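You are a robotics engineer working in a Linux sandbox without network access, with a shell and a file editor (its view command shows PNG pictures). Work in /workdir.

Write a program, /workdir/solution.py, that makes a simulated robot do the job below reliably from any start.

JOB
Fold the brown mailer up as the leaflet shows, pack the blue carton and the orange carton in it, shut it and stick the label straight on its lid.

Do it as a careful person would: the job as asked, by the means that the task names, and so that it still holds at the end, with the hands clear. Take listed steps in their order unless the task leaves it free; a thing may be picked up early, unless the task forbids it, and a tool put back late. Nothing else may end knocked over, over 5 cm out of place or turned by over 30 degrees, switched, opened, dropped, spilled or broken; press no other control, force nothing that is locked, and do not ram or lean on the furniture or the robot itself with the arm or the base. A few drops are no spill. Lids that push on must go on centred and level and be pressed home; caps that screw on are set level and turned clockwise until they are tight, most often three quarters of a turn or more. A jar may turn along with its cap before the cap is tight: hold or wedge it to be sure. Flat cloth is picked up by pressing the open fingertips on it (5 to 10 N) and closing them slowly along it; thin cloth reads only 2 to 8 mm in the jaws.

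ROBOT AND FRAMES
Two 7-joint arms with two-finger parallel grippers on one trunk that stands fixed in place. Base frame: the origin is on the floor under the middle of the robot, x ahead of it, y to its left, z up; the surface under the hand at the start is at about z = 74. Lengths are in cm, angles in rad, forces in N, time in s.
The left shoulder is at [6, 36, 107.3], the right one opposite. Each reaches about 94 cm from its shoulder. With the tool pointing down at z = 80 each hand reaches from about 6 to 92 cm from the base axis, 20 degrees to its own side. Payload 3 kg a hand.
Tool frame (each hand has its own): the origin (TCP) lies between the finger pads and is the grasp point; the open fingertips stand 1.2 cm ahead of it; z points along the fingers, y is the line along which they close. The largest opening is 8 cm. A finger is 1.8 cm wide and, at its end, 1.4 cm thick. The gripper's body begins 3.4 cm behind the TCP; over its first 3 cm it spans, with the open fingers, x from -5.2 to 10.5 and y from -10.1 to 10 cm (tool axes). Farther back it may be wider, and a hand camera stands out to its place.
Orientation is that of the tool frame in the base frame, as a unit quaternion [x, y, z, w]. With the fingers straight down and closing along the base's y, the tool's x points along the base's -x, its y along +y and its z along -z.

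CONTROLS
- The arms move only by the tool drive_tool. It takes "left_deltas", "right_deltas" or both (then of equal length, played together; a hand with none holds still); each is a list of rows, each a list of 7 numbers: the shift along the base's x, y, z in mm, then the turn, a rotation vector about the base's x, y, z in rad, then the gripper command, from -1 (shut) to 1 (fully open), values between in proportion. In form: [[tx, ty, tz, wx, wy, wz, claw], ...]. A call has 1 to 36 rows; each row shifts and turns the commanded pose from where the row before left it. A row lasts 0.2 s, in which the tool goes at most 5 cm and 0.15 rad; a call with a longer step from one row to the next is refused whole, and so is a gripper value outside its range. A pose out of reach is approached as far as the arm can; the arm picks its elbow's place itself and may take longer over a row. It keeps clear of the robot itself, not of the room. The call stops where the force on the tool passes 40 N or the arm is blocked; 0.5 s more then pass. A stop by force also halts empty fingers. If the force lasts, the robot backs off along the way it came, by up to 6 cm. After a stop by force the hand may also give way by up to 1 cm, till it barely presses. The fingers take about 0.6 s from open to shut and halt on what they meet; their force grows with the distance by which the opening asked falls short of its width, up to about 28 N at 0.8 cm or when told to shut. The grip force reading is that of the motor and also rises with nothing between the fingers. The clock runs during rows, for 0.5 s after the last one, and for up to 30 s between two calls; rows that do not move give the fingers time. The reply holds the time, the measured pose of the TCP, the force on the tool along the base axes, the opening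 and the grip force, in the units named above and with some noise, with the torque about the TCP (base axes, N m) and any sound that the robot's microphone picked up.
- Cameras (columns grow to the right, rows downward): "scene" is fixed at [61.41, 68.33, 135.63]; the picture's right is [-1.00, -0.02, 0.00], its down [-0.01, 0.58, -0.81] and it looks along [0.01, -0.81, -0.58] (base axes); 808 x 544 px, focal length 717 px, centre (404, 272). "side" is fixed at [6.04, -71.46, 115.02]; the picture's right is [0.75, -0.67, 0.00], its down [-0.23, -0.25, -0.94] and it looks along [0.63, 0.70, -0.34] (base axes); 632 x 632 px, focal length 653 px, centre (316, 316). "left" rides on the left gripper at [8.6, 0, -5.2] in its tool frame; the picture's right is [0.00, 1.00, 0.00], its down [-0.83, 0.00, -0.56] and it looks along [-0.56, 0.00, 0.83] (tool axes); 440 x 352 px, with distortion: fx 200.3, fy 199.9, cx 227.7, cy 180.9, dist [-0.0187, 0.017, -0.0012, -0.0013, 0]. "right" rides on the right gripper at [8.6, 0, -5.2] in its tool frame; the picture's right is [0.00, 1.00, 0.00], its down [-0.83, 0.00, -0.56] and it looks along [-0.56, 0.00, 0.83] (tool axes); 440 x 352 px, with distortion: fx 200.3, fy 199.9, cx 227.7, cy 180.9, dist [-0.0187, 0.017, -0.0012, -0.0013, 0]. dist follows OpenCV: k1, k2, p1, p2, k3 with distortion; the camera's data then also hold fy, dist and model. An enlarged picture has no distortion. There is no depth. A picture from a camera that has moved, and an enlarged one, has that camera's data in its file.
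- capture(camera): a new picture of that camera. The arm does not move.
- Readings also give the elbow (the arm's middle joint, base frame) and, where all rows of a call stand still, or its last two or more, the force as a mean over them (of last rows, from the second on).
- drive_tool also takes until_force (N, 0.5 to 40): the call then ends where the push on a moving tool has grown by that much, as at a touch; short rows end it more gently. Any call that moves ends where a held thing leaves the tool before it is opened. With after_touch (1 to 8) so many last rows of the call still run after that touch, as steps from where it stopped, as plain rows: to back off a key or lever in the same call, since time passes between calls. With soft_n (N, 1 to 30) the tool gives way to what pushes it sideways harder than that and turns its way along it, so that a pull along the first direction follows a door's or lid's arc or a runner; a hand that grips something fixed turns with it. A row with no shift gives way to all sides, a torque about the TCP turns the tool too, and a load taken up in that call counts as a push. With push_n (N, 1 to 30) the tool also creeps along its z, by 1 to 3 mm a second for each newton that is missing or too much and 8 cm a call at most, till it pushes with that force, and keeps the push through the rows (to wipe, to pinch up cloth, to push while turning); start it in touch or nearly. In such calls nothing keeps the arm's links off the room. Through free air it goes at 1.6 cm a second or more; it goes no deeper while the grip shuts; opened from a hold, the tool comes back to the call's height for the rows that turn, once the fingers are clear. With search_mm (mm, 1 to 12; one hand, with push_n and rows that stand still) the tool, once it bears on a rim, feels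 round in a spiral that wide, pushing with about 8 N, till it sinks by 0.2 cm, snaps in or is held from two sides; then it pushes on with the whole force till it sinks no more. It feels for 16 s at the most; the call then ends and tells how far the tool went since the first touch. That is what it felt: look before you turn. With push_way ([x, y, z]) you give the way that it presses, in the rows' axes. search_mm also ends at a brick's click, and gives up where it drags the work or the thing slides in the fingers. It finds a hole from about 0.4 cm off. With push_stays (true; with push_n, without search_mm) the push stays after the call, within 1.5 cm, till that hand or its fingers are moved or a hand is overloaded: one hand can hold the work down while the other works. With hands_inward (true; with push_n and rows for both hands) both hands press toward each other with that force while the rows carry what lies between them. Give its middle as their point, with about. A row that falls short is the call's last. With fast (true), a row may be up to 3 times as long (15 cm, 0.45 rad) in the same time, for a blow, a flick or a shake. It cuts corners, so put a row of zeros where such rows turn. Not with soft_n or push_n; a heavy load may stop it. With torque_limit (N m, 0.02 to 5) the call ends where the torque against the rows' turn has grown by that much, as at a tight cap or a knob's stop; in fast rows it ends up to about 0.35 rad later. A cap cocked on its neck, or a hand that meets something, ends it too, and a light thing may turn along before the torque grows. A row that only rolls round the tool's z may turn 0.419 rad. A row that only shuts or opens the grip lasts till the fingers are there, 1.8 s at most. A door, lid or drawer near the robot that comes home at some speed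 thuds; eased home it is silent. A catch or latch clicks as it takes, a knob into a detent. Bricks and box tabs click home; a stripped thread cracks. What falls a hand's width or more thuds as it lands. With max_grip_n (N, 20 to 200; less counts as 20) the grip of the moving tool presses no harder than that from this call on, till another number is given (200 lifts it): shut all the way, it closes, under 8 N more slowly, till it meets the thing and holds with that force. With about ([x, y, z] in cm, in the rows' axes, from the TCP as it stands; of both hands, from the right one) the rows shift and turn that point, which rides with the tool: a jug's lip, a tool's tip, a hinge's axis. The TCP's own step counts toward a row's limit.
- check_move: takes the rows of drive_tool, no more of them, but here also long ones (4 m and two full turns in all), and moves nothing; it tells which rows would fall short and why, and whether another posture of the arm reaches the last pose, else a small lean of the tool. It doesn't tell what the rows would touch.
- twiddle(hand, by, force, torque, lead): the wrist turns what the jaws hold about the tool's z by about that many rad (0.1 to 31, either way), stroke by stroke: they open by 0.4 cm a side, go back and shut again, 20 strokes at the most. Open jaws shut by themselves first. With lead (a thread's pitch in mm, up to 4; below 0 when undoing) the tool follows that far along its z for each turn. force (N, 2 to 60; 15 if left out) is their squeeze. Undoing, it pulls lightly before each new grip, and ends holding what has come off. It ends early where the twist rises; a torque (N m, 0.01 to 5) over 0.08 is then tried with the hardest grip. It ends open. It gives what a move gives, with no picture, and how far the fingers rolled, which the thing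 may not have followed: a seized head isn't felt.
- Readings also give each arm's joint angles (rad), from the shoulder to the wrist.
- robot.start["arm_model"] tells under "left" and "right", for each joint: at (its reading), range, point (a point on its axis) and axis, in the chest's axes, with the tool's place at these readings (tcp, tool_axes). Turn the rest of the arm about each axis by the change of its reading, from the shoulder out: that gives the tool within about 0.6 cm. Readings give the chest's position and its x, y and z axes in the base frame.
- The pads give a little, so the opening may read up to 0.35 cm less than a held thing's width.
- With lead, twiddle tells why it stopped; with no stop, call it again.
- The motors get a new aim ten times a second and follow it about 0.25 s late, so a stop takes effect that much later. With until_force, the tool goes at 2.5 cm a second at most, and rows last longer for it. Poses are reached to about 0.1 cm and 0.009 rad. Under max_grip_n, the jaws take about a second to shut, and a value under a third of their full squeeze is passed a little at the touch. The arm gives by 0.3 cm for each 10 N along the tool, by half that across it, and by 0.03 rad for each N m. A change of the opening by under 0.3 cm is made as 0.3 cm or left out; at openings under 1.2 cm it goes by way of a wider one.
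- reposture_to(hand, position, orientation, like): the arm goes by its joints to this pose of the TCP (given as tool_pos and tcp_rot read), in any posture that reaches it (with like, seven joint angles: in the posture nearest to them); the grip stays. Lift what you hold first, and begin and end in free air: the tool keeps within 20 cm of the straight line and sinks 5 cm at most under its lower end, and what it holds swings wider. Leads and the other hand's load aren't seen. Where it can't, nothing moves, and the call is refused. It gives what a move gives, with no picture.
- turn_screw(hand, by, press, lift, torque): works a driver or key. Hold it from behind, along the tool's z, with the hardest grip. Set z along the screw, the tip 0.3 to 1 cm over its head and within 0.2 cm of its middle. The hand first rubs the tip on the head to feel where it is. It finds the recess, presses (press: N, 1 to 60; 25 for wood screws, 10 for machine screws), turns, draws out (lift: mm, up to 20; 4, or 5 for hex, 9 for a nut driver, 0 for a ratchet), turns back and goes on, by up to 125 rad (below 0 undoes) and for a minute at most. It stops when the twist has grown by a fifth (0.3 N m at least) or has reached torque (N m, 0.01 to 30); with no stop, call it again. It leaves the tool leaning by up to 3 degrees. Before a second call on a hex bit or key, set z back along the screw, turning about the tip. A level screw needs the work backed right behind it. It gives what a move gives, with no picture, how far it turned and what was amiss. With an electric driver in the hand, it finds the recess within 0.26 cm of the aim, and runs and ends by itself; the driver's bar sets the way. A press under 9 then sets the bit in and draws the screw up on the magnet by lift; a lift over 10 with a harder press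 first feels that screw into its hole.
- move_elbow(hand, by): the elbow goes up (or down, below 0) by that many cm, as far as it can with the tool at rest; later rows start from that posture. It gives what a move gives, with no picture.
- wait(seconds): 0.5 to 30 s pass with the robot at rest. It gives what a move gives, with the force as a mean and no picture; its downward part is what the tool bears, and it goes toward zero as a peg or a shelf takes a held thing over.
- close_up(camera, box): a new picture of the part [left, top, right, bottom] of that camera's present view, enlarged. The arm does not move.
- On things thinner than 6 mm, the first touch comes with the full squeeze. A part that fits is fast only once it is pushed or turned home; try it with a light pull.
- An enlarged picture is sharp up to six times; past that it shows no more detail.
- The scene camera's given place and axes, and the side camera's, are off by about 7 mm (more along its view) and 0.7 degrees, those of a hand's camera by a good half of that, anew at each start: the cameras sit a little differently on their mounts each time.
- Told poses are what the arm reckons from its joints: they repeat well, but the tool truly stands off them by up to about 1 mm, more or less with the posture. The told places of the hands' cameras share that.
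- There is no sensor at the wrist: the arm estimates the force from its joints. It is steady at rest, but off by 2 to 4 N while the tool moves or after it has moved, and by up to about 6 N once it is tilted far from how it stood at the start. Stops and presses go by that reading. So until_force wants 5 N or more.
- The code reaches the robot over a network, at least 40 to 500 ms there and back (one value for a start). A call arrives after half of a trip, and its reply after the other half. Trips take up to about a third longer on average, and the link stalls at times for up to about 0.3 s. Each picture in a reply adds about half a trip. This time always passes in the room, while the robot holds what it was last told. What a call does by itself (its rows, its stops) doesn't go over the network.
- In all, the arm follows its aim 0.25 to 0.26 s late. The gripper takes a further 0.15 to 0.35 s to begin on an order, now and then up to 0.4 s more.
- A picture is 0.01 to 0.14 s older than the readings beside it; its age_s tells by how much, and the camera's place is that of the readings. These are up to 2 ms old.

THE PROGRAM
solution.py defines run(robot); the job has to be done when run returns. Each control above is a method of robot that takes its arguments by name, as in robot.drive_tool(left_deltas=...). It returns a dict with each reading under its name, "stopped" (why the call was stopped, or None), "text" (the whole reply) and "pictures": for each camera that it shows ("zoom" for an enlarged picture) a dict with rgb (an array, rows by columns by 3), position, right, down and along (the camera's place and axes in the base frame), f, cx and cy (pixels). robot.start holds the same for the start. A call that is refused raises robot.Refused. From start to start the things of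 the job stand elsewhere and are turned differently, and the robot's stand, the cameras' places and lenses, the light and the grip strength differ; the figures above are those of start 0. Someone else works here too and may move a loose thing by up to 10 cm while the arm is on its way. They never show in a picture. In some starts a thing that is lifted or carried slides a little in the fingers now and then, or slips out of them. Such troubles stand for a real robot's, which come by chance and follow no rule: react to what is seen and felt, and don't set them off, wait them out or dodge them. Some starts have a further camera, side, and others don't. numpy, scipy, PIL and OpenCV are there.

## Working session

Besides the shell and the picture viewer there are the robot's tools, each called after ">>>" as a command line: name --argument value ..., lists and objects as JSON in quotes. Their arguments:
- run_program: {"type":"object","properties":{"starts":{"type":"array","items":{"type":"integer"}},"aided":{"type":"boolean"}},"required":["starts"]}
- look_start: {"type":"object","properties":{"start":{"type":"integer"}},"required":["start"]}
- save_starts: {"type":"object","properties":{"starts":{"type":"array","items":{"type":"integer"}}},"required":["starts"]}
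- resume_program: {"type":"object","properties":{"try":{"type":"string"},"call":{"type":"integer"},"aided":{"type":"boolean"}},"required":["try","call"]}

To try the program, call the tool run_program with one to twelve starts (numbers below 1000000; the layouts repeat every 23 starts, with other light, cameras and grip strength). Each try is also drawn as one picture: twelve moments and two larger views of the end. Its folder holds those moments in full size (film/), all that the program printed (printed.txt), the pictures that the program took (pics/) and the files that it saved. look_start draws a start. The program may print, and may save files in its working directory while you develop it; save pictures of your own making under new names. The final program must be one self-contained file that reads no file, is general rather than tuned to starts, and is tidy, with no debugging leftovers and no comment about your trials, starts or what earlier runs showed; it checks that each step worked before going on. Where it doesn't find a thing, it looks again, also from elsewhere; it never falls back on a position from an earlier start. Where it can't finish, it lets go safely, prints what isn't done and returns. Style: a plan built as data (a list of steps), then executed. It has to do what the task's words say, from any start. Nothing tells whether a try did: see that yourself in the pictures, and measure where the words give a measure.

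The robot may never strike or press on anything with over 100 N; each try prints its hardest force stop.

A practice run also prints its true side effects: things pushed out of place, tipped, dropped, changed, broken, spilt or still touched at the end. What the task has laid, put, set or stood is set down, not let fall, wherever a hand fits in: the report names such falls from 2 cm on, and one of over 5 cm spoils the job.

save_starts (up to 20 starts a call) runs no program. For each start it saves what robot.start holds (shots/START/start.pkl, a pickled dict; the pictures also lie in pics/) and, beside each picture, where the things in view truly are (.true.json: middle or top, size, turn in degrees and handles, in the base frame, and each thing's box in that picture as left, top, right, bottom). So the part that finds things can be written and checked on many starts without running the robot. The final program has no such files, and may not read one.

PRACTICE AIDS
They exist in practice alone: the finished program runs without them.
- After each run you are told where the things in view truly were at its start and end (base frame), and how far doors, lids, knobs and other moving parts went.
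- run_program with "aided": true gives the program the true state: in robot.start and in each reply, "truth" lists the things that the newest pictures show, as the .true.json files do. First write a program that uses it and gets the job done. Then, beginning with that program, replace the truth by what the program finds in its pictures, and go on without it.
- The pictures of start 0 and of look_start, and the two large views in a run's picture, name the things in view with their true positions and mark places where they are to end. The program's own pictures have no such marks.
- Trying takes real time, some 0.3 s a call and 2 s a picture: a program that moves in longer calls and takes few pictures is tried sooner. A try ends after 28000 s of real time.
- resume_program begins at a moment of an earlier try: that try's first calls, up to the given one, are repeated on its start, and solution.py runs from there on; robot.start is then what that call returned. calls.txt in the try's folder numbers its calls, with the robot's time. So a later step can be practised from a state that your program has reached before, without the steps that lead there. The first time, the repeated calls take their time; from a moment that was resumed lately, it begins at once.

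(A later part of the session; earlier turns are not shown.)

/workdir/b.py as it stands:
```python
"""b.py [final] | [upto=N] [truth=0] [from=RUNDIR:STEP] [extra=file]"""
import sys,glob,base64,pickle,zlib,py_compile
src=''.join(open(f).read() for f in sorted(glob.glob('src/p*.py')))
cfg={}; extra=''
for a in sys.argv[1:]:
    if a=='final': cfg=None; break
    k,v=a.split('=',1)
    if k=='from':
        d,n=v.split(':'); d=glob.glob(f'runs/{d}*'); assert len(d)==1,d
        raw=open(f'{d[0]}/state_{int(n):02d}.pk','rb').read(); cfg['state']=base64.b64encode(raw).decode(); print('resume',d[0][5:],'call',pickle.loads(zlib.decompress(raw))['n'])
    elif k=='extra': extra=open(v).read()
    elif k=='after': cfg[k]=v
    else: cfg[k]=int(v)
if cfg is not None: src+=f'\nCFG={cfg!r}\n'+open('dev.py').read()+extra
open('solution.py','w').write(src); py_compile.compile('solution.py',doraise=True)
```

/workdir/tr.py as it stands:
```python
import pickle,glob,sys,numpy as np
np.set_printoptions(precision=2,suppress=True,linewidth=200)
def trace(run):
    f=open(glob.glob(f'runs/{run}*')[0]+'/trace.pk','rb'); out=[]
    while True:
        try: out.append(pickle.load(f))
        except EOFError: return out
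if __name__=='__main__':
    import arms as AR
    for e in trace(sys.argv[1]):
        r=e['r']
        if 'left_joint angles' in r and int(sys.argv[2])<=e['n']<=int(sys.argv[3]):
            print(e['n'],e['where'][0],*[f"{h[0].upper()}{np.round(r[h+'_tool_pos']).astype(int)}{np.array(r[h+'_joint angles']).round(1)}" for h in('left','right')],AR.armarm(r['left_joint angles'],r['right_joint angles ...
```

>>> resume_program --try "104_start412" --call 199 --aided true

```text
start 412: the program ran to its end; ended at 606 s after 33 calls; force stops 0; side effects: none; picture: runs/108_start412/film.png
truly, at the start (base frame, cm): brown mailer middle [63.8, -27.7, 74.1], turned -18.0 degrees; blue carton middle [66.2, -44.7, 75.1], turned 90.0 degrees; brown mailer inside top [63.9, -27.3, 74.3], turned -18.0 degrees; orange carton middle [78.2, -45.1, 75.1], turned -164.0 degrees; label middle [71.6, 23.8, 81.5], turned -76.0 degrees; brown mailer left lid wing middle [59.6, -9.4, 74.1], turned to 0.0 degrees (shut 90.0, open 0.0); brown mailer left front ear middle [51.0, -31.8, 74.1], turned to -0.0 degrees (shut 90.0, open 0.0); brown mailer left back ear middle [55.9, -16.8, 74.1], turned to 0.0 degrees (shut 90.0, open 0.0); brown mailer front wall middle [61.3, -35.3, 74.1], turned to 0.0 degrees (shut 90.0, open 0.0); brown mailer tuck flap middle [71.1, -5.4, 74.1], turned to -0.0 degrees (shut 90.0, open 0.0); brown mailer lid middle [68.7, -12.5, 74.1], turned to -0.0 degrees (shut 90.0, open 0.0); brown mailer left wall top middle [50.0, -23.2, 74.1], turned to -0.0 degrees (shut 90.0, open 0.0); brown mailer left outer wall middle [52.9, -24.1, 74.1], turned to -0.0 degrees (shut 90.0, open 0.0); brown mailer left inner wall middle [47.2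, -22.2, 74.1], turned to -0.0 degrees (shut 90.0, open 0.0); label feeder middle [76.1, 24.8, 77.7], turned -76.0 degrees; brown mailer back wall middle [66.3, -20.0, 74.1], turned to -0.0 degrees (shut 90.0, open 0.0)
truly, at the end (base frame, cm): brown mailer middle [57.3, -7.5, 74.1], turned -85.0 degrees; blue carton middle [66.2, -44.7, 75.1], turned 90.0 degrees; brown mailer inside top [57.7, -7.4, 74.3], turned -85.0 degrees; orange carton middle [78.2, -45.1, 75.1], turned -164.0 degrees; label middle [71.6, 23.8, 81.5], turned -76.0 degrees; brown mailer right lid wing middle [64.5, -16.5, 84.7], turned to -1.6 degrees (shut 90.0, open 0.0); brown mailer left lid wing middle [62.7, 2.7, 84.7], turned to 1.2 degrees (shut 90.0, open 0.0); brown mailer right wall top middle [58.1, -16.0, 79.4], turned to 91.1 degrees (shut 90.0, open 0.0); label feeder middle [76.1, 24.8, 77.7], turned -76.0 degrees; brown mailer left wall top middle [56.5, 1.0, 79.5], turned to 89.9 degrees (shut 90.0, open 0.0); brown mailer right outer wall middle [58.1, -16.3, 76.8], turned to 89.5 degrees (shut 90.0, open 0.0); brown mailer right inner wall middle [58.1, -15.6, 76.8], turned to 88.1 degrees (shut 90.0, open 0.0); brown mailer right front ear middle [55.0, -16.2, 76.7], turned to 89.5 degrees (shut 90.0, open 0.0); brown mailer tuck flap middle [64.8, -6.8, 92.0], turned to -0.0 degrees (shut 90.0, open 0.0); brown mailer left outer wall middle [56.5, 1.4, 76.8], turned to 89.5 degrees (shut 90.0, open 0.0); brown mailer left inner wall middle [56.6, 0.6, 76.9], turned to 89.3 degrees (shut 90.0, open 0.0)
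truly, parts that move: brown mailer left lid wing turns from 90 (shut) to 0 (open) degrees: 0 at the start, 0 to 1.3 on the way, 1.2 at the end; brown mailer left front ear turns from 90 (shut) to 0 (open) degrees: -0 at the start, -0 to 89.5 on the way, 89.5 at the end; brown mailer left back ear turns from 90 (shut) to 0 (open) degrees: 0 at the start, 0 to 89.5 on the way, 89.5 at the end; brown mailer front wall turns from 90 (shut) to 0 (open) degrees: 0 at the start, 0 to 89 on the way, 89 at the end; brown mailer tuck flap turns from 90 (shut) to 0 (open) degrees: -0 at the start, -0 to -0 on the way, -0 at the end; brown mailer lid turns from 90 (shut) to 0 (open) degrees: -0 at the start, -21.7 to -0 on the way, -8.9 at the end; brown mailer left wall top turns from 90 (shut) to 0 (open) degrees: -0 at the start, -0 to 90 on the way, 89.9 at the end; brown mailer left outer wall turns from 90 (shut) to 0 (open) degrees: -0 at the start, -0 to 89.5 on the way, 89.5 at the end
END
```

```bash
cd /workdir; cat runs/108_start412/log.txt | cut -c1-200;  python3 tr.py 108 205 232
```

```text
201 528s go_home:1160<look:1266 L[2,-1,-2]w8.0 R[1,1,0]w8.0 Lbe=89 Lo=89 Lt=90 Lw=1 Rbe=89 Ro=52 Rt=58 Ri=11 Rw=-2 M=(57.3,-7.5,0.1,-85) B=(66.2,-44.7,1.1,90) O=(78.2,-45.1,1.1,-164) Lb=(71.6,23.8,7.5
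LOOK 528s err [0.08 0.15 0.28] Lbe=89 Lo=89 Lt=90 Rbe=89(-4) Ro=52 Rt=58(-15) Ri=11(+20)
== 11 fold and lock the right side (call 204)
205 537s fold_side:1546 L[2,-2,-2]w8.0 
206 539s fold_side:1546 R[0,0,-1]w8.0 
207 541s take_wall:1201<fold_side:1547 L[1,0,-1]w6.0 fw=88 bw=88 l=-8 Lfe=89 Li=89 Rfe=89
209 544s take_wall:1203<fold_side:1547 L[2,0,2]w2.0 
210 546s take_wall:1204<fold_side:1547 L[2,-1,1]w0.3 M=(57.4,-7.5,0.2,-85)
211 548s nudge_lid:1569<fold_side:1551 R[1,-1,0]w0.0 M=(57.4,-7.4,0.2,-85)
212 553s nudge_lid:1570<fold_side:1551 R[-3,0,2]w0.0 l=-22 Rw=-11 M=(57.5,-7.3,0.2,-84)
213 555s nudge_lid:1571<fold_side:1551 R[1,0,1]w0.0 Rw=-2 M=(57.4,-7.4,0.2,-85)
214 560s fold_side:1559 R[1,-2,0]w6.0 Ro=68 Rt=73 Ri=13
215 565s fold_side:1561 R[0,1,3]w2.7 Lbe=90 Lo=90 Rfe=90 Rbe=91 Ro=90 Rt=99 Ri=50 M=(57.3,-7.4,0.2,-85)
216 567s press_side:1612<lock_side:1597 R[1,-1,1]w1.8 Rbe=90 Rt=79 Ri=86 M=(57.3,-7.5,0.1,-85) STOP stopped in row 3 (right hand): the held thing left the tool; the commanded pose is now the measured 
217 568s press_side:1612<lock_side:1597 R[0,-1,3]w2.2 fw=89 Rfe=89 Rbe=89 Ro=89 Rt=89 Ri=74
218 572s press_side:1614<lock_side:1597 R[2,-1,2]w0.9 Rfe=90 Rbe=90 Ro=90 Rt=81 Ri=100 M=(57.3,-7.4,0.2,-85) HEARD click, click
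219 574s press_side:1617<lock_side:1597 R[2,-1,2]w0.9 
220 577s press_side:1618<lock_side:1597 R[-4,-5,28]w0.9 Rt=90 Ri=91
221 578s press_side:1619<lock_side:1597 R[2,-3,14]w0.9 
222 580s press_side:1617<lock_side:1597 R[0,0,-1]w1.4 Ri=90 M=(57.3,-7.5,0.2,-85)
223 584s press_side:1618<lock_side:1597 R[-7,-2,26]w1.4 fw=88 Rt=91 Ri=89 M=(57.3,-7.5,0.1,-85)
224 585s press_side:1619<lock_side:1597 R[1,0,13]w1.4 Rfe=89 Ri=88 M=(57.3,-7.5,0.2,-85)
225 588s lock_side:1605<fold_side:1564 R[0,-1,0]w7.0 fw=89
226 589s lock_side:1606<fold_side:1564 R[1,0,-1]w7.0 
227 591s leave_wall:1210<lock_side:1608 L[2,0,-1]w2.0 Lfe=90 Rfe=90 M=(57.3,-7.5,0.1,-85)
228 593s leave_wall:1211<lock_side:1608 L[2,0,-1]w2.0 l=-9
229 597s go_home:1160<look:1266 L[3,0,-3]w8.0 R[0,-2,-1]w8.0 
230 600s go_home:1168<look:1266 L[2,0,0]w8.0 
LOOK 600s err [-0.01  0.12  0.45] fw=89 l=-9 Lfe=90 Li=89 Rfe=90 Ro=90 Rt=91 Ri=88
END 599.6
PRINT END
205 fold_side:1546 L[63 17 94][-0.7  0.5  1.   2.1 -0.1  0.7 -1.3] R[ 63 -31  94][-0.3  0.3  0.3  2.1  0.4  0.8 -1.8] (38.2, 'bulge', 'bulge')
206 fold_side:1546 L[63 17 94][-0.7  0.5  1.   2.1 -0.1  0.7 -1.3] R[ 63 -31  94][-0.9  0.4  0.9  2.1  0.   0.8 -1.6] (39.5, 'bulge', 'bulge')
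207 take_wall:1201 L[49 -2 85][-0.1  0.5  0.7  2.3 -0.1  0.1 -0.9] R[ 63 -31  94][-0.9  0.4  0.9  2.1  0.   0.8 -1.6] (29.3, 'flange', 'bulge')
209 take_wall:1203 L[51 -2 78][ 0.1  0.7  0.6  2.2 -0.2  0.  -0.9] R[ 63 -31  94][-0.9  0.4  0.9  2.1  0.   0.8 -1.6] (31.9, 'wrist', 'wrist')
210 take_wall:1204 L[51 -2 78][ 0.1  0.7  0.6  2.2 -0.2  0.  -0.9] R[ 63 -31  94][-0.9  0.4  0.9  2.1  0.   0.8 -1.6] (31.8, 'wrist', 'wrist')
211 nudge_lid:1569 L[51 -2 78][ 0.   0.7  0.6  2.2 -0.2  0.  -0.9] R[ 56 -18  86][-0.7  0.5  0.9  2.3  0.1  0.5 -1.6] (16.1, 'wrist', 'wrist')
212 nudge_lid:1570 L[51 -2 78][ 0.1  0.7  0.6  2.2 -0.2  0.  -0.9] R[ 67 -16  87][-0.5  0.7  0.8  1.9 -0.   0.6 -1.5] (19.4, 'wrist', 'wrist')
213 nudge_lid:1571 L[51 -2 78][ 0.1  0.7  0.6  2.2 -0.2  0.  -0.9] R[ 61 -27  89][-0.8  0.5  0.9  2.2  0.1  0.6 -1.7] (26.7, 'wrist', 'wrist')
214 fold_side:1559 L[51 -2 78][ 0.1  0.7  0.6  2.2 -0.2  0.  -0.9] R[ 58 -17  82][-0.1  0.5  0.4  2.2  0.1  0.4  0.1] (13.1, 'flange', 'bulge')
215 fold_side:1561 L[51 -2 78][ 0.   0.7  0.6  2.2 -0.2  0.  -0.9] R[ 58 -15  78][ 0.2  0.6  0.1  2.2 -0.1  0.4  0.4] (8.5, 'flange', 'bulge')
216 press_side:1612 L[51 -2 78][ 0.   0.7  0.6  2.2 -0.2  0.  -0.9] R[ 58 -15  77][ 0.3  0.6  0.1  2.2 -0.2  0.4  0.4] (8.2, 'flange', 'bulge')
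217 press_side:1612 L[51 -2 78][ 0.1  0.7  0.6  2.2 -0.2  0.  -0.9] R[ 58 -15  77][ 0.3  0.6  0.1  2.2 -0.2  0.4  0.4] (8.1, 'flange', 'bulge')
218 press_side:1614 L[51 -2 78][ 0.   0.7  0.6  2.2 -0.2  0.  -0.9] R[ 58 -16  77][ 0.3  0.6  0.1  2.2 -0.2  0.4  0.4] (8.7, 'flange', 'bulge')
219 press_side:1617 L[51 -2 78][ 0.   0.7  0.6  2.2 -0.2  0.  -0.9] R[ 58 -16  77][ 0.3  0.6  0.1  2.2 -0.2  0.4  0.4] (8.7, 'flange', 'bulge')
220 press_side:1618 L[51 -2 78][ 0.   0.7  0.6  2.2 -0.2  0.  -0.9] R[ 58 -16  76][ 0.3  0.6  0.1  2.2 -0.2  0.4  0.4] (8.1, 'wrist', 'bulge')
221 press_side:1619 L[51 -2 78][ 0.   0.7  0.6  2.2 -0.2  0.  -0.9] R[ 58 -16  76][ 0.3  0.6  0.1  2.2 -0.2  0.4  0.4] (8.1, 'wrist', 'bulge')
222 press_side:1617 L[51 -2 78][ 0.1  0.7  0.6  2.2 -0.2  0.  -0.9] R[ 58 -16  77][ 0.3  0.6  0.1  2.2 -0.1  0.4  0.4] (8.2, 'wrist', 'bulge')
223 press_side:1618 L[51 -2 78][ 0.1  0.7  0.6  2.2 -0.2  0.  -0.9] R[ 58 -16  76][ 0.3  0.6  0.1  2.2 -0.2  0.4  0.4] (8.0, 'wrist', 'bulge')
224 press_side:1619 L[51 -2 78][ 0.   0.7  0.6  2.2 -0.2  0.  -0.9] R[ 58 -16  76][ 0.3  0.6  0.1  2.2 -0.1  0.4  0.4] (8.0, 'wrist', 'bulge')
225 lock_side:1605 L[51 -2 78][ 0.   0.7  0.6  2.2 -0.2  0.  -0.9] R[ 58 -16  76][ 0.3  0.6  0.1  2.2 -0.2  0.4  0.4] (8.0, 'wrist', 'bulge')
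226 lock_side:1606 L[51 -2 78][ 0.   0.7  0.6  2.2 -0.2  0.  -0.9] R[ 58 -16  83][ 0.2  0.4  0.1  2.2 -0.1  0.6  0.4] (10.4, 'bulge', 'bulge')
227 leave_wall:1210 L[51 -2 78][ 0.   0.7  0.6  2.2 -0.2  0.  -0.9] R[ 58 -16  83][ 0.2  0.4  0.1  2.2 -0.1  0.6  0.4] (10.4, 'bulge', 'bulge')
228 leave_wall:1211 L[49 -2 85][-0.1  0.5  0.7  2.3 -0.1  0.1 -0.9] R[ 58 -16  83][ 0.2  0.4  0.1  2.2 -0.1  0.6  0.4] (7.7, 'wrist', 'bulge')
229 go_home:1160 L[63 17 94][-0.7  0.5  1.   2.1 -0.1  0.7 -1.2] R[ 63 -31  94][-0.4  0.3  0.4  2.1  0.3  0.8 -1.8] (38.4, 'bulge', 'bulge')
230 go_home:1168 L[63 17 94][-0.   0.3  0.3  2.1  0.4  0.7 -1.6] R[ 63 -31  93][-0.4  0.3  0.4  2.1  0.3  0.8 -1.8] (35.1, 'bulge', 'bulge')
```

```bash
cd /workdir; python3 b.py final; cp solution.py sol_109_final.py
```

```text
(no output)
```

>>> run_program --starts '[436,437,438,439,440,441,442,443,444,445,446,447]'

```text
start 436: the program ran to its end; ended at 914 s after 368 calls; force stops 0; side effects: none; picture: runs/109_start436/film.png
truly, at the start (base frame, cm): brown mailer middle [67.6, -6.8, 74.1], turned 44.0 degrees; blue carton middle [75.2, -34.5, 75.1], turned -40.0 degrees; brown mailer inside top [67.3, -6.5, 74.3], turned 44.0 degrees; orange carton middle [55.2, -30.7, 75.1], turned 101.0 degrees; label middle [77.2, 30.5, 81.5], turned -93.0 degrees; brown mailer tuck flap middle [51.3, 10.1, 74.1], turned to -0.0 degrees (shut 90.0, open 0.0); brown mailer lid middle [56.5, 4.7, 74.1], turned to -0.0 degrees (shut 90.0, open 0.0); brown mailer right lid wing middle [63.3, 11.5, 74.1], turned to 0.0 degrees (shut 90.0, open 0.0); brown mailer left lid wing middle [49.5, -2.0, 74.1], turned to 0.0 degrees (shut 90.0, open 0.0); brown mailer back wall middle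 [62.0, -1.0, 74.1], turned to -0.0 degrees (shut 90.0, open 0.0); brown mailer right back ear middle [69.9, 6.5, 74.1], turned to 0.0 degrees (shut 90.0, open 0.0); brown mailer left back ear middle [54.3, -8.7, 74.1], turned to 0.0 degrees (shut 90.0, open 0.0); brown mailer left inner wall middle [55.1, -18.9, 74.1], turned to 0.0 degrees (shut 90.0, open 0.0); brown mailer left wall top middle [57.2, -16.9, 74.1], turned to 0.0 degrees (shut 90.0, open 0.0); brown mailer right outer wall middle [75.9, 1.3, 74.1], turned to -0.0 degrees (shut 90.0, open 0.0); brown mailer left outer wall middle [59.4, -14.8, 74.1], turned to -0.0 degrees (shut 90.0, open 0.0)
truly, at the end (base frame, cm): brown mailer middle [57.1, 8.1, 74.1], turned -91.0 degrees; blue carton middle [57.2, 12.2, 75.4], turned -91.0 degrees; brown mailer inside top [57.5, 8.1, 74.3], turned -91.0 degrees; orange carton middle [57.2, 5.5, 75.4], turned 90.0 degrees; label middle [57.3, 5.2, 79.4], turned -91.0 degrees; brown mailer left wall top middle [57.1, 16.6, 79.5], turned to 90.1 degrees (shut 90.0, open 0.0); brown mailer right wall top middle [57.0, -0.4, 79.5], turned to 90.2 degrees (shut 90.0, open 0.0); brown mailer left back ear middle [60.1, 16.6, 76.6], turned to 89.5 degrees (shut 90.0, open 0.0); brown mailer right back ear middle [60.0, -0.5, 76.6], turned to 89.5 degrees (shut 90.0, open 0.0); brown mailer left outer wall middle [57.1, 16.9, 76.8], turned to 89.5 degrees (shut 90.0, open 0.0); brown mailer right outer wall middle [57.0, -0.8, 76.8], turned to 89.5 degrees (shut 90.0, open 0.0); brown mailer left lid wing middle [57.2, 15.8, 77.3], turned to 88.8 degrees (shut 90.0, open 0.0); brown mailer left inner wall middle [57.1, 16.2, 76.8], turned to 89.2 degrees (shut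 90.0, open 0.0); brown mailer right lid wing middle [57.0, 0.3, 77.3], turned to 88.8 degrees (shut 90.0, open 0.0); brown mailer right inner wall middle [57.0, -0.1, 76.8], turned to 89.0 degrees (shut 90.0, open 0.0); brown mailer left front ear middle [54.1, 16.6, 76.7], turned to 89.5 degrees (shut 90.0, open 0.0)
truly, parts that move: brown mailer tuck flap turns from 90 (shut) to 0 (open) degrees: -0 at the start, -0 to 110.4 on the way, 88 at the end; brown mailer lid turns from 90 (shut) to 0 (open) degrees: -0 at the start, -20 to 91.5 on the way, 91.5 at the end; brown mailer right lid wing turns from 90 (shut) to 0 (open) degrees: 0 at the start, -11.3 to 153.3 on the way, 88.8 at the end; brown mailer left lid wing turns from 90 (shut) to 0 (open) degrees: 0 at the start, 0 to 154 on the way, 88.8 at the end; brown mailer back wall turns from 90 (shut) to 0 (open) degrees: -0 at the start, -0.2 to 151.4 on the way, 90.9 at the end; brown mailer right back ear turns from 90 (shut) to 0 (open) degrees: 0 at the start, -40.2 to 148.3 on the way, 89.5 at the end; brown mailer left back ear turns from 90 (shut) to 0 (open) degrees: 0 at the start, -40.2 to 151.4 on the way, 89.5 at the end; brown mailer left inner wall turns from 90 (shut) to 0 (open) degrees: 0 at the start, 0 to 99.5 on the way, 89.2 at the end
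The mailer is folded, packed, shut and labelled.

start 437: the program ran to its end; ended at 856 s after 381 calls; force stops 0; side effects: none; picture: runs/109_start437/film.png
truly, at the start (base frame, cm): brown mailer middle [59.4, -3.4, 74.1], turned -157.0 degrees; blue carton middle [61.6, -42.2, 75.1], turned 76.0 degrees; brown mailer inside top [59.6, -3.8, 74.3], turned -157.0 degrees; orange carton middle [51.9, -35.5, 75.1], turned 75.0 degrees; label middle [69.2, 24.1, 81.5], turned -77.0 degrees; brown mailer right front ear middle [46.3, -0.3, 74.1], turned to -0.0 degrees (shut 90.0, open 0.0); brown mailer front wall middle [56.3, 4.0, 74.1], turned to 0.0 degrees (shut 90.0, open 0.0); brown mailer right lid wing middle [56.7, -21.9, 74.1], turned to 0.0 degrees (shut 90.0, open 0.0); brown mailer right outer wall middle [48.8, -7.9, 74.1], turned to -0.0 degrees (shut 90.0, open 0.0); brown mailer right wall top middle [46.0, -9.0, 74.1], turned to -0.0 degrees (shut 90.0, open 0.0); brown mailer tuck flap middle [68.5, -25.1, 74.1], turned to -0.0 degrees (shut 90.0, open 0.0); brown mailer left front ear middle [66.4, 8.1, 74.1], turned to -0.0 degrees (shut 90.0, open 0.0); brown mailer right inner wall middle [43.3, -10.1, 74.1], turned to -0.0 degrees (shut 90.0, open 0.0); brown mailer right back ear middle [52.5, -14.9, 74.1], turned to 0.0 degrees (shut 90.0, open 0.0); brown mailer lid middle [65.6, -18.1, 74.1], turned to -0.0 degrees (shut 90.0, open 0.0); brown mailer left outer wall middle [70.0, 1.0, 74.1], turned to -0.0 degrees (shut 90.0, open 0.0)
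truly, at the end (base frame, cm): brown mailer middle [57.1, -5.0, 74.1], turned -90.0 degrees; blue carton middle [57.5, -0.4, 75.4], turned 93.0 degrees; brown mailer inside top [57.5, -5.0, 74.3], turned -90.0 degrees; orange carton middle [57.7, -7.6, 75.4], turned 90.0 degrees; label middle [57.4, -8.0, 79.4], turned -92.0 degrees; label feeder middle [73.7, 25.2, 77.7], turned -77.0 degrees; brown mailer right wall top middle [57.1, -13.6, 79.5], turned to 90.3 degrees (shut 90.0, open 0.0); brown mailer left wall top middle [57.1, 3.5, 79.5], turned to 89.8 degrees (shut 90.0, open 0.0); brown mailer right back ear middle [60.1, -13.6, 76.6], turned to 89.5 degrees (shut 90.0, open 0.0); brown mailer left back ear middle [60.1, 3.5, 76.6], turned to 89.5 degrees (shut 90.0, open 0.0); brown mailer right outer wall middle [57.1, -13.9, 76.8], turned to 89.5 degrees (shut 90.0, open 0.0); brown mailer left outer wall middle [57.1, 3.8, 76.8], turned to 89.5 degrees (shut 90.0, open 0.0); brown mailer right lid wing middle [57.1, -12.8, 77.3], turned to 88.8 degrees (shut 90.0, open 0.0); brown mailer left lid wing middle [57.2, 2.7, 77.3], turned to 88.8 degrees (shut 90.0, open 0.0); brown mailer right inner wall middle [57.1, -13.2, 76.8], turned to 89.0 degrees (shut 90.0, open 0.0); brown mailer left inner wall middle [57.1, 3.1, 76.9], turned to 89.5 degrees (shut 90.0, open 0.0)
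truly, parts that move: brown mailer right front ear turns from 90 (shut) to 0 (open) degrees: -0 at the start, -27.9 to 145.7 on the way, 89.5 at the end; brown mailer front wall turns from 90 (shut) to 0 (open) degrees: 0 at the start, -0.5 to 146.6 on the way, 89.4 at the end; brown mailer right lid wing turns from 90 (shut) to 0 (open) degrees: 0 at the start, -11 to 151.5 on the way, 88.8 at the end; brown mailer right outer wall turns from 90 (shut) to 0 (open) degrees: -0 at the start, -1 to 90.5 on the way, 89.5 at the end; brown mailer right wall top turns from 90 (shut) to 0 (open) degrees: -0 at the start, -0.3 to 98.5 on the way, 90.3 at the end; brown mailer tuck flap turns from 90 (shut) to 0 (open) degrees: -0 at the start, -0 to 112.5 on the way, 88 at the end; brown mailer left front ear turns from 90 (shut) to 0 (open) degrees: -0 at the start, -27.9 to 149.2 on the way, 89.5 at the end; brown mailer right inner wall turns from 90 (shut) to 0 (open) degrees: -0 at the start, -0.2 to 99.6 on the way, 89 at the end
The mailer is folded, packed, shut and labelled.

start 438: the program ran to its end; ended at 813 s after 399 calls; force stops 0; side effects: none; picture: runs/109_start438/film.png
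truly, at the start (base frame, cm): brown mailer middle [58.5, 5.5, 74.1], turned -61.0 degrees; blue carton middle [60.8, -22.2, 75.1], turned 29.0 degrees; brown mailer inside top [58.8, 5.7, 74.3], turned -61.0 degrees; orange carton middle [73.6, -24.1, 75.1], turned 130.0 degrees; label middle [70.2, 33.8, 81.5], turned -70.0 degrees; brown mailer right inner wall middle [66.9, -9.8, 74.1], turned to 0.0 degrees (shut 90.0, open 0.0); label feeder middle [74.4, 35.3, 77.7], turned -70.0 degrees; brown mailer right wall top middle [65.5, -7.2, 74.1], turned to 0.0 degrees (shut 90.0, open 0.0); brown mailer right front ear middle [56.8, -7.8, 74.1], turned to -0.0 degrees (shut 90.0, open 0.0); brown mailer left back ear middle [60.2, 18.8, 74.1], turned to 0.0 degrees (shut 90.0, open 0.0); brown mailer left lid wing middle [67.9, 21.7, 74.1], turned to 0.0 degrees (shut 90.0, open 0.0); brake ring middle [75.5, -50.7, 74.5], turned -90.0 degrees; brown mailer left inner wall middle [50.1, 20.8, 74.1], turned to 0.0 degrees (shut 90.0, open 0.0); brown mailer left wall top middle [51.5, 18.2, 74.1], turned to 0.0 degrees (shut 90.0, open 0.0); brown mailer right outer wall middle [64.0, -4.6, 74.1], turned to -0.0 degrees (shut 90.0, open 0.0); brown mailer left outer wall middle [52.9, 15.6, 74.1], turned to -0.0 degrees (shut 90.0, open 0.0)
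truly, at the end (base frame, cm): brown mailer middle [57.0, 1.8, 74.1], turned -91.0 degrees; blue carton middle [57.5, 6.5, 75.4], turned -91.0 degrees; brown mailer inside top [57.4, 1.8, 74.3], turned -91.0 degrees; orange carton middle [57.2, -0.7, 75.4], turned 89.0 degrees; label middle [57.2, -1.3, 79.4], turned -91.0 degrees; brown mailer left wall top middle [57.1, 10.3, 79.5], turned to 89.8 degrees (shut 90.0, open 0.0); brown mailer right wall top middle [56.9, -6.7, 79.5], turned to 89.6 degrees (shut 90.0, open 0.0); label feeder middle [74.4, 35.3, 77.7], turned -70.0 degrees; brown mailer right back ear middle [59.9, -6.8, 76.6], turned to 89.5 degrees (shut 90.0, open 0.0); brown mailer left back ear middle [60.1, 10.3, 76.6], turned to 89.5 degrees (shut 90.0, open 0.0); brown mailer left outer wall middle [57.1, 10.6, 76.8], turned to 89.5 degrees (shut 90.0, open 0.0); brown mailer right outer wall middle [56.9, -7.1, 76.8], turned to 89.5 degrees (shut 90.0, open 0.0); brown mailer left lid wing middle [57.1, 9.5, 77.3], turned to 88.8 degrees (shut 90.0, open 0.0); brown mailer left inner wall middle [57.1, 9.9, 76.9], turned to 89.4 degrees (shut 90.0, open 0.0); brown mailer right lid wing middle [56.9, -5.9, 77.3], turned to 88.8 degrees (shut 90.0, open 0.0); brown mailer right inner wall middle [56.9, -6.3, 76.9], turned to 89.6 degrees (shut 90.0, open 0.0)
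truly, parts that move: brown mailer right inner wall turns from 90 (shut) to 0 (open) degrees: 0 at the start, 0 to 98.4 on the way, 89.6 at the end; brown mailer right wall top turns from 90 (shut) to 0 (open) degrees: 0 at the start, -0.4 to 99.1 on the way, 89.6 at the end; brown mailer right front ear turns from 90 (shut) to 0 (open) degrees: -0 at the start, -30.8 to 142.5 on the way, 89.5 at the end; brown mailer left back ear turns from 90 (shut) to 0 (open) degrees: 0 at the start, -47.7 to 150 on the way, 89.5 at the end; brown mailer left lid wing turns from 90 (shut) to 0 (open) degrees: 0 at the start, 0 to 152.2 on the way, 88.8 at the end; brown mailer left inner wall turns from 90 (shut) to 0 (open) degrees: 0 at the start, 0 to 98.3 on the way, 89.4 at the end; brown mailer left wall top turns from 90 (shut) to 0 (open) degrees: 0 at the start, -0.5 to 98.2 on the way, 89.8 at the end; brown mailer right outer wall turns from 90 (shut) to 0 (open) degrees: -0 at the start, -0.5 to 90.5 on the way, 89.5 at the end
Could not pack the blue carton this time: the carton is not in the fingers.
Could not pack the blue carton this time: the carton is not in the fingers.
The mailer is folded, packed, shut and labelled.

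start 439: the program ran to its end; ended at 925 s after 402 calls; force stops 1, the hardest at 40 N; side effects: none; picture: runs/109_start439/film.png
truly, at the start (base frame, cm): brown mailer middle [58.9, -1.4, 74.1], turned -84.0 degrees; blue carton middle [77.7, -18.1, 75.1], turned 65.0 degrees; brown mailer inside top [59.3, -1.3, 74.3], turned -84.0 degrees; orange carton middle [58.6, -36.1, 75.1], turned 85.0 degrees; label middle [63.8, 31.1, 81.5], turned -115.0 degrees; label feeder middle [67.9, 29.2, 77.7], turned -115.0 degrees; brown mailer left inner wall middle [57.0, 16.0, 74.1], turned to 0.0 degrees (shut 90.0, open 0.0); brown mailer left wall top middle [57.3, 13.1, 74.1], turned to 0.0 degrees (shut 90.0, open 0.0); brown mailer left outer wall middle [57.6, 10.1, 74.1], turned to -0.0 degrees (shut 90.0, open 0.0); brown mailer left back ear middle [65.5, 10.3, 74.1], turned to 0.0 degrees (shut 90.0, open 0.0); brown mailer left front ear middle [49.8, 8.6, 74.1], turned to -0.0 degrees (shut 90.0, open 0.0); brown mailer right front ear middle [52.2, -13.0, 74.1], turned to -0.0 degrees (shut 90.0, open 0.0); brown mailer right inner wall middle [60.7, -18.7, 74.1], turned to 0.0 degrees (shut 90.0, open 0.0); brown mailer right wall top middle [60.4, -15.8, 74.1], turned to 0.0 degrees (shut 90.0, open 0.0); brown mailer right outer wall middle [60.1, -12.8, 74.1], turned to -0.0 degrees (shut 90.0, open 0.0); brown mailer left lid wing middle [73.8, 10.0, 74.1], turned to 0.0 degrees (shut 90.0, open 0.0)
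truly, at the end (base frame, cm): brown mailer middle [56.9, -5.1, 74.1], turned -91.0 degrees; blue carton middle [57.3, -1.0, 75.4], turned 89.0 degrees; brown mailer inside top [57.3, -5.1, 74.3], turned -91.0 degrees; orange carton middle [57.2, -7.5, 75.4], turned 87.0 degrees; label middle [57.1, -8.4, 79.4], turned -91.0 degrees; label feeder middle [67.9, 29.2, 77.7], turned -115.0 degrees; brown mailer left wall top middle [57.1, 3.5, 79.5], turned to 89.5 degrees (shut 90.0, open 0.0); brown mailer right wall top middle [56.7, -13.6, 79.5], turned to 90.3 degrees (shut 90.0, open 0.0); brown mailer left back ear middle [60.1, 3.4, 76.6], turned to 89.5 degrees (shut 90.0, open 0.0); brown mailer right back ear middle [59.7, -13.6, 76.6], turned to 89.5 degrees (shut 90.0, open 0.0); brown mailer left outer wall middle [57.1, 3.8, 76.8], turned to 89.5 degrees (shut 90.0, open 0.0); brown mailer right outer wall middle [56.7, -13.9, 76.8], turned to 89.5 degrees (shut 90.0, open 0.0); brown mailer left lid wing middle [57.1, 2.7, 77.3], turned to 88.8 degrees (shut 90.0, open 0.0); brown mailer left inner wall middle [57.1, 3.1, 76.9], turned to 89.8 degrees (shut 90.0, open 0.0); brown mailer right lid wing middle [56.8, -12.8, 77.3], turned to 88.8 degrees (shut 90.0, open 0.0); brown mailer right inner wall middle [56.7, -13.2, 76.8], turned to 88.9 degrees (shut 90.0, open 0.0)
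truly, parts that move: brown mailer left inner wall turns from 90 (shut) to 0 (open) degrees: 0 at the start, 0 to 99 on the way, 89.8 at the end; brown mailer left wall top turns from 90 (shut) to 0 (open) degrees: 0 at the start, -0.4 to 98.3 on the way, 89.5 at the end; brown mailer left outer wall turns from 90 (shut) to 0 (open) degrees: -0 at the start, -0 to 90.5 on the way, 89.5 at the end; brown mailer left back ear turns from 90 (shut) to 0 (open) degrees: 0 at the start, -45.1 to 149.6 on the way, 89.5 at the end; brown mailer left front ear turns from 90 (shut) to 0 (open) degrees: -0 at the start, -27.9 to 146.4 on the way, 89.5 at the end; brown mailer right front ear turns from 90 (shut) to 0 (open) degrees: -0 at the start, -27.9 to 144.4 on the way, 89.5 at the end; brown mailer right inner wall turns from 90 (shut) to 0 (open) degrees: 0 at the start, 0 to 98.9 on the way, 88.9 at the end; brown mailer right wall top turns from 90 (shut) to 0 (open) degrees: 0 at the start, -0.4 to 98.6 on the way, 90.3 at the end
Could not fold the right ears in this time: stopped in row 15 (left hand): the force on the tool passed its limit at 40 N (the readings are from after the stop); the commanded pose is now the measured one.
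The mailer is folded, packed, shut and labelled.

start 440: the program ran to its end; ended at 969 s after 385 calls; force stops 0; side effects: none; picture: runs/109_start440/film.png
truly, at the start (base frame, cm): brown mailer middle [64.2, 0.5, 74.1], turned 61.0 degrees; blue carton middle [71.0, -18.9, 75.1], turned -33.0 degrees; brown mailer inside top [63.8, 0.7, 74.3], turned 61.0 degrees; orange carton middle [74.5, -32.8, 75.1], turned 35.0 degrees; label middle [79.2, 35.7, 81.5], turned -124.0 degrees; brown mailer right back ear middle [62.5, 13.8, 74.1], turned to 0.0 degrees (shut 90.0, open 0.0); brown mailer right lid wing middle [54.8, 16.7, 74.1], turned to 0.0 degrees (shut 90.0, open 0.0); brown mailer right inner wall middle [72.7, 15.7, 74.1], turned to 0.0 degrees (shut 90.0, open 0.0); brown mailer right wall top middle [71.2, 13.2, 74.1], turned to 0.0 degrees (shut 90.0, open 0.0); label feeder middle [83.0, 33.2, 77.7], turned -124.0 degrees; brown mailer right outer wall middle [69.8, 10.5, 74.1], turned to -0.0 degrees (shut 90.0, open 0.0); brown mailer lid middle [50.2, 8.3, 74.1], turned to -0.0 degrees (shut 90.0, open 0.0); brown mailer back wall middle [57.1, 4.4, 74.1], turned to -0.0 degrees (shut 90.0, open 0.0); brown mailer left inner wall middle [55.7, -14.7, 74.1], turned to 0.0 degrees (shut 90.0, open 0.0); brown mailer right front ear middle [76.4, 6.1, 74.1], turned to -0.0 degrees (shut 90.0, open 0.0); brown mailer tuck flap middle [43.7, 12.0, 74.1], turned to -0.0 degrees (shut 90.0, open 0.0)
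truly, at the end (base frame, cm): brown mailer middle [57.1, 7.9, 74.1], turned -90.0 degrees; blue carton middle [57.4, 11.9, 75.4], turned -90.0 degrees; brown mailer inside top [57.5, 7.9, 74.3], turned -90.0 degrees; orange carton middle [57.4, 5.3, 75.4], turned -90.0 degrees; label middle [57.4, 4.7, 79.4], turned -91.0 degrees; brown mailer right wall top middle [57.0, -0.6, 79.5], turned to 89.5 degrees (shut 90.0, open 0.0); brown mailer left wall top middle [57.1, 16.4, 79.5], turned to 89.6 degrees (shut 90.0, open 0.0); brown mailer right back ear middle [60.0, -0.6, 76.6], turned to 89.5 degrees (shut 90.0, open 0.0); brown mailer left back ear middle [60.1, 16.4, 76.6], turned to 89.5 degrees (shut 90.0, open 0.0); brown mailer right outer wall middle [57.0, -1.0, 76.8], turned to 89.5 degrees (shut 90.0, open 0.0); brown mailer left outer wall middle [57.1, 16.7, 76.8], turned to 89.5 degrees (shut 90.0, open 0.0); brown mailer right lid wing middle [57.1, 0.1, 77.3], turned to 88.8 degrees (shut 90.0, open 0.0); brown mailer right inner wall middle [57.0, -0.3, 76.9], turned to 89.7 degrees (shut 90.0, open 0.0); brown mailer left lid wing middle [57.1, 15.6, 77.3], turned to 88.8 degrees (shut 90.0, open 0.0); brown mailer left inner wall middle [57.1, 16.0, 76.9], turned to 89.6 degrees (shut 90.0, open 0.0); brown mailer right front ear middle [54.0, -0.6, 76.7], turned to 89.5 degrees (shut 90.0, open 0.0)
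truly, parts that move: brown mailer right back ear turns from 90 (shut) to 0 (open) degrees: 0 at the start, -40 to 150.7 on the way, 89.5 at the end; brown mailer right lid wing turns from 90 (shut) to 0 (open) degrees: 0 at the start, -10.4 to 153.8 on the way, 88.8 at the end; brown mailer right inner wall turns from 90 (shut) to 0 (open) degrees: 0 at the start, 0 to 105.4 on the way, 89.7 at the end; brown mailer right wall top turns from 90 (shut) to 0 (open) degrees: 0 at the start, -0.4 to 99.4 on the way, 89.5 at the end; brown mailer right outer wall turns from 90 (shut) to 0 (open) degrees: -0 at the start, -0.3 to 90.5 on the way, 89.5 at the end; brown mailer lid turns from 90 (shut) to 0 (open) degrees: -0 at the start, -19.9 to 91.5 on the way, 91.5 at the end; brown mailer back wall turns from 90 (shut) to 0 (open) degrees: -0 at the start, -0.4 to 151.3 on the way, 91 at the end; brown mailer left inner wall turns from 90 (shut) to 0 (open) degrees: 0 at the start, -0.9 to 100.1 on the way, 89.6 at the end
The mailer is folded, packed, shut and labelled.

start 441: the program ran to its end; ended at 899 s after 383 calls; force stops 1, the hardest at 40 N; side effects: none; picture: runs/109_start441/film.png
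truly, at the start (base frame, cm): brown mailer middle [63.9, -4.0, 74.1], turned 173.0 degrees; blue carton middle [71.9, -36.9, 75.1], turned -72.0 degrees; brown mailer inside top [63.8, -4.4, 74.3], turned 173.0 degrees; orange carton middle [55.6, -39.4, 75.1], turned -176.0 degrees; label middle [74.3, 19.5, 81.5], turned -61.0 degrees; label feeder middle [78.3, 21.7, 77.7], turned -61.0 degrees; brown mailer front wall middle [64.8, 3.9, 74.1], turned to 0.0 degrees (shut 90.0, open 0.0); brown mailer right front ear middle [54.1, 5.1, 74.1], turned to -0.0 degrees (shut 90.0, open 0.0); brown mailer tuck flap middle [61.0, -27.3, 74.1], turned to -0.0 degrees (shut 90.0, open 0.0); brown mailer right lid wing middle [52.4, -18.8, 74.1], turned to 0.0 degrees (shut 90.0, open 0.0); brown mailer lid middle [61.9, -19.9, 74.1], turned to -0.0 degrees (shut 90.0, open 0.0); brown mailer left front ear middle [75.6, 2.5, 74.1], turned to -0.0 degrees (shut 90.0, open 0.0); brown mailer right outer wall middle [52.4, -2.6, 74.1], turned to -0.0 degrees (shut 90.0, open 0.0); brown mailer right wall top middle [49.5, -2.3, 74.1], turned to 0.0 degrees (shut 90.0, open 0.0); brown mailer right back ear middle [52.1, -10.6, 74.1], turned to 0.0 degrees (shut 90.0, open 0.0); brown mailer right inner wall middle [46.6, -1.9, 74.1], turned to 0.0 degrees (shut 90.0, open 0.0)
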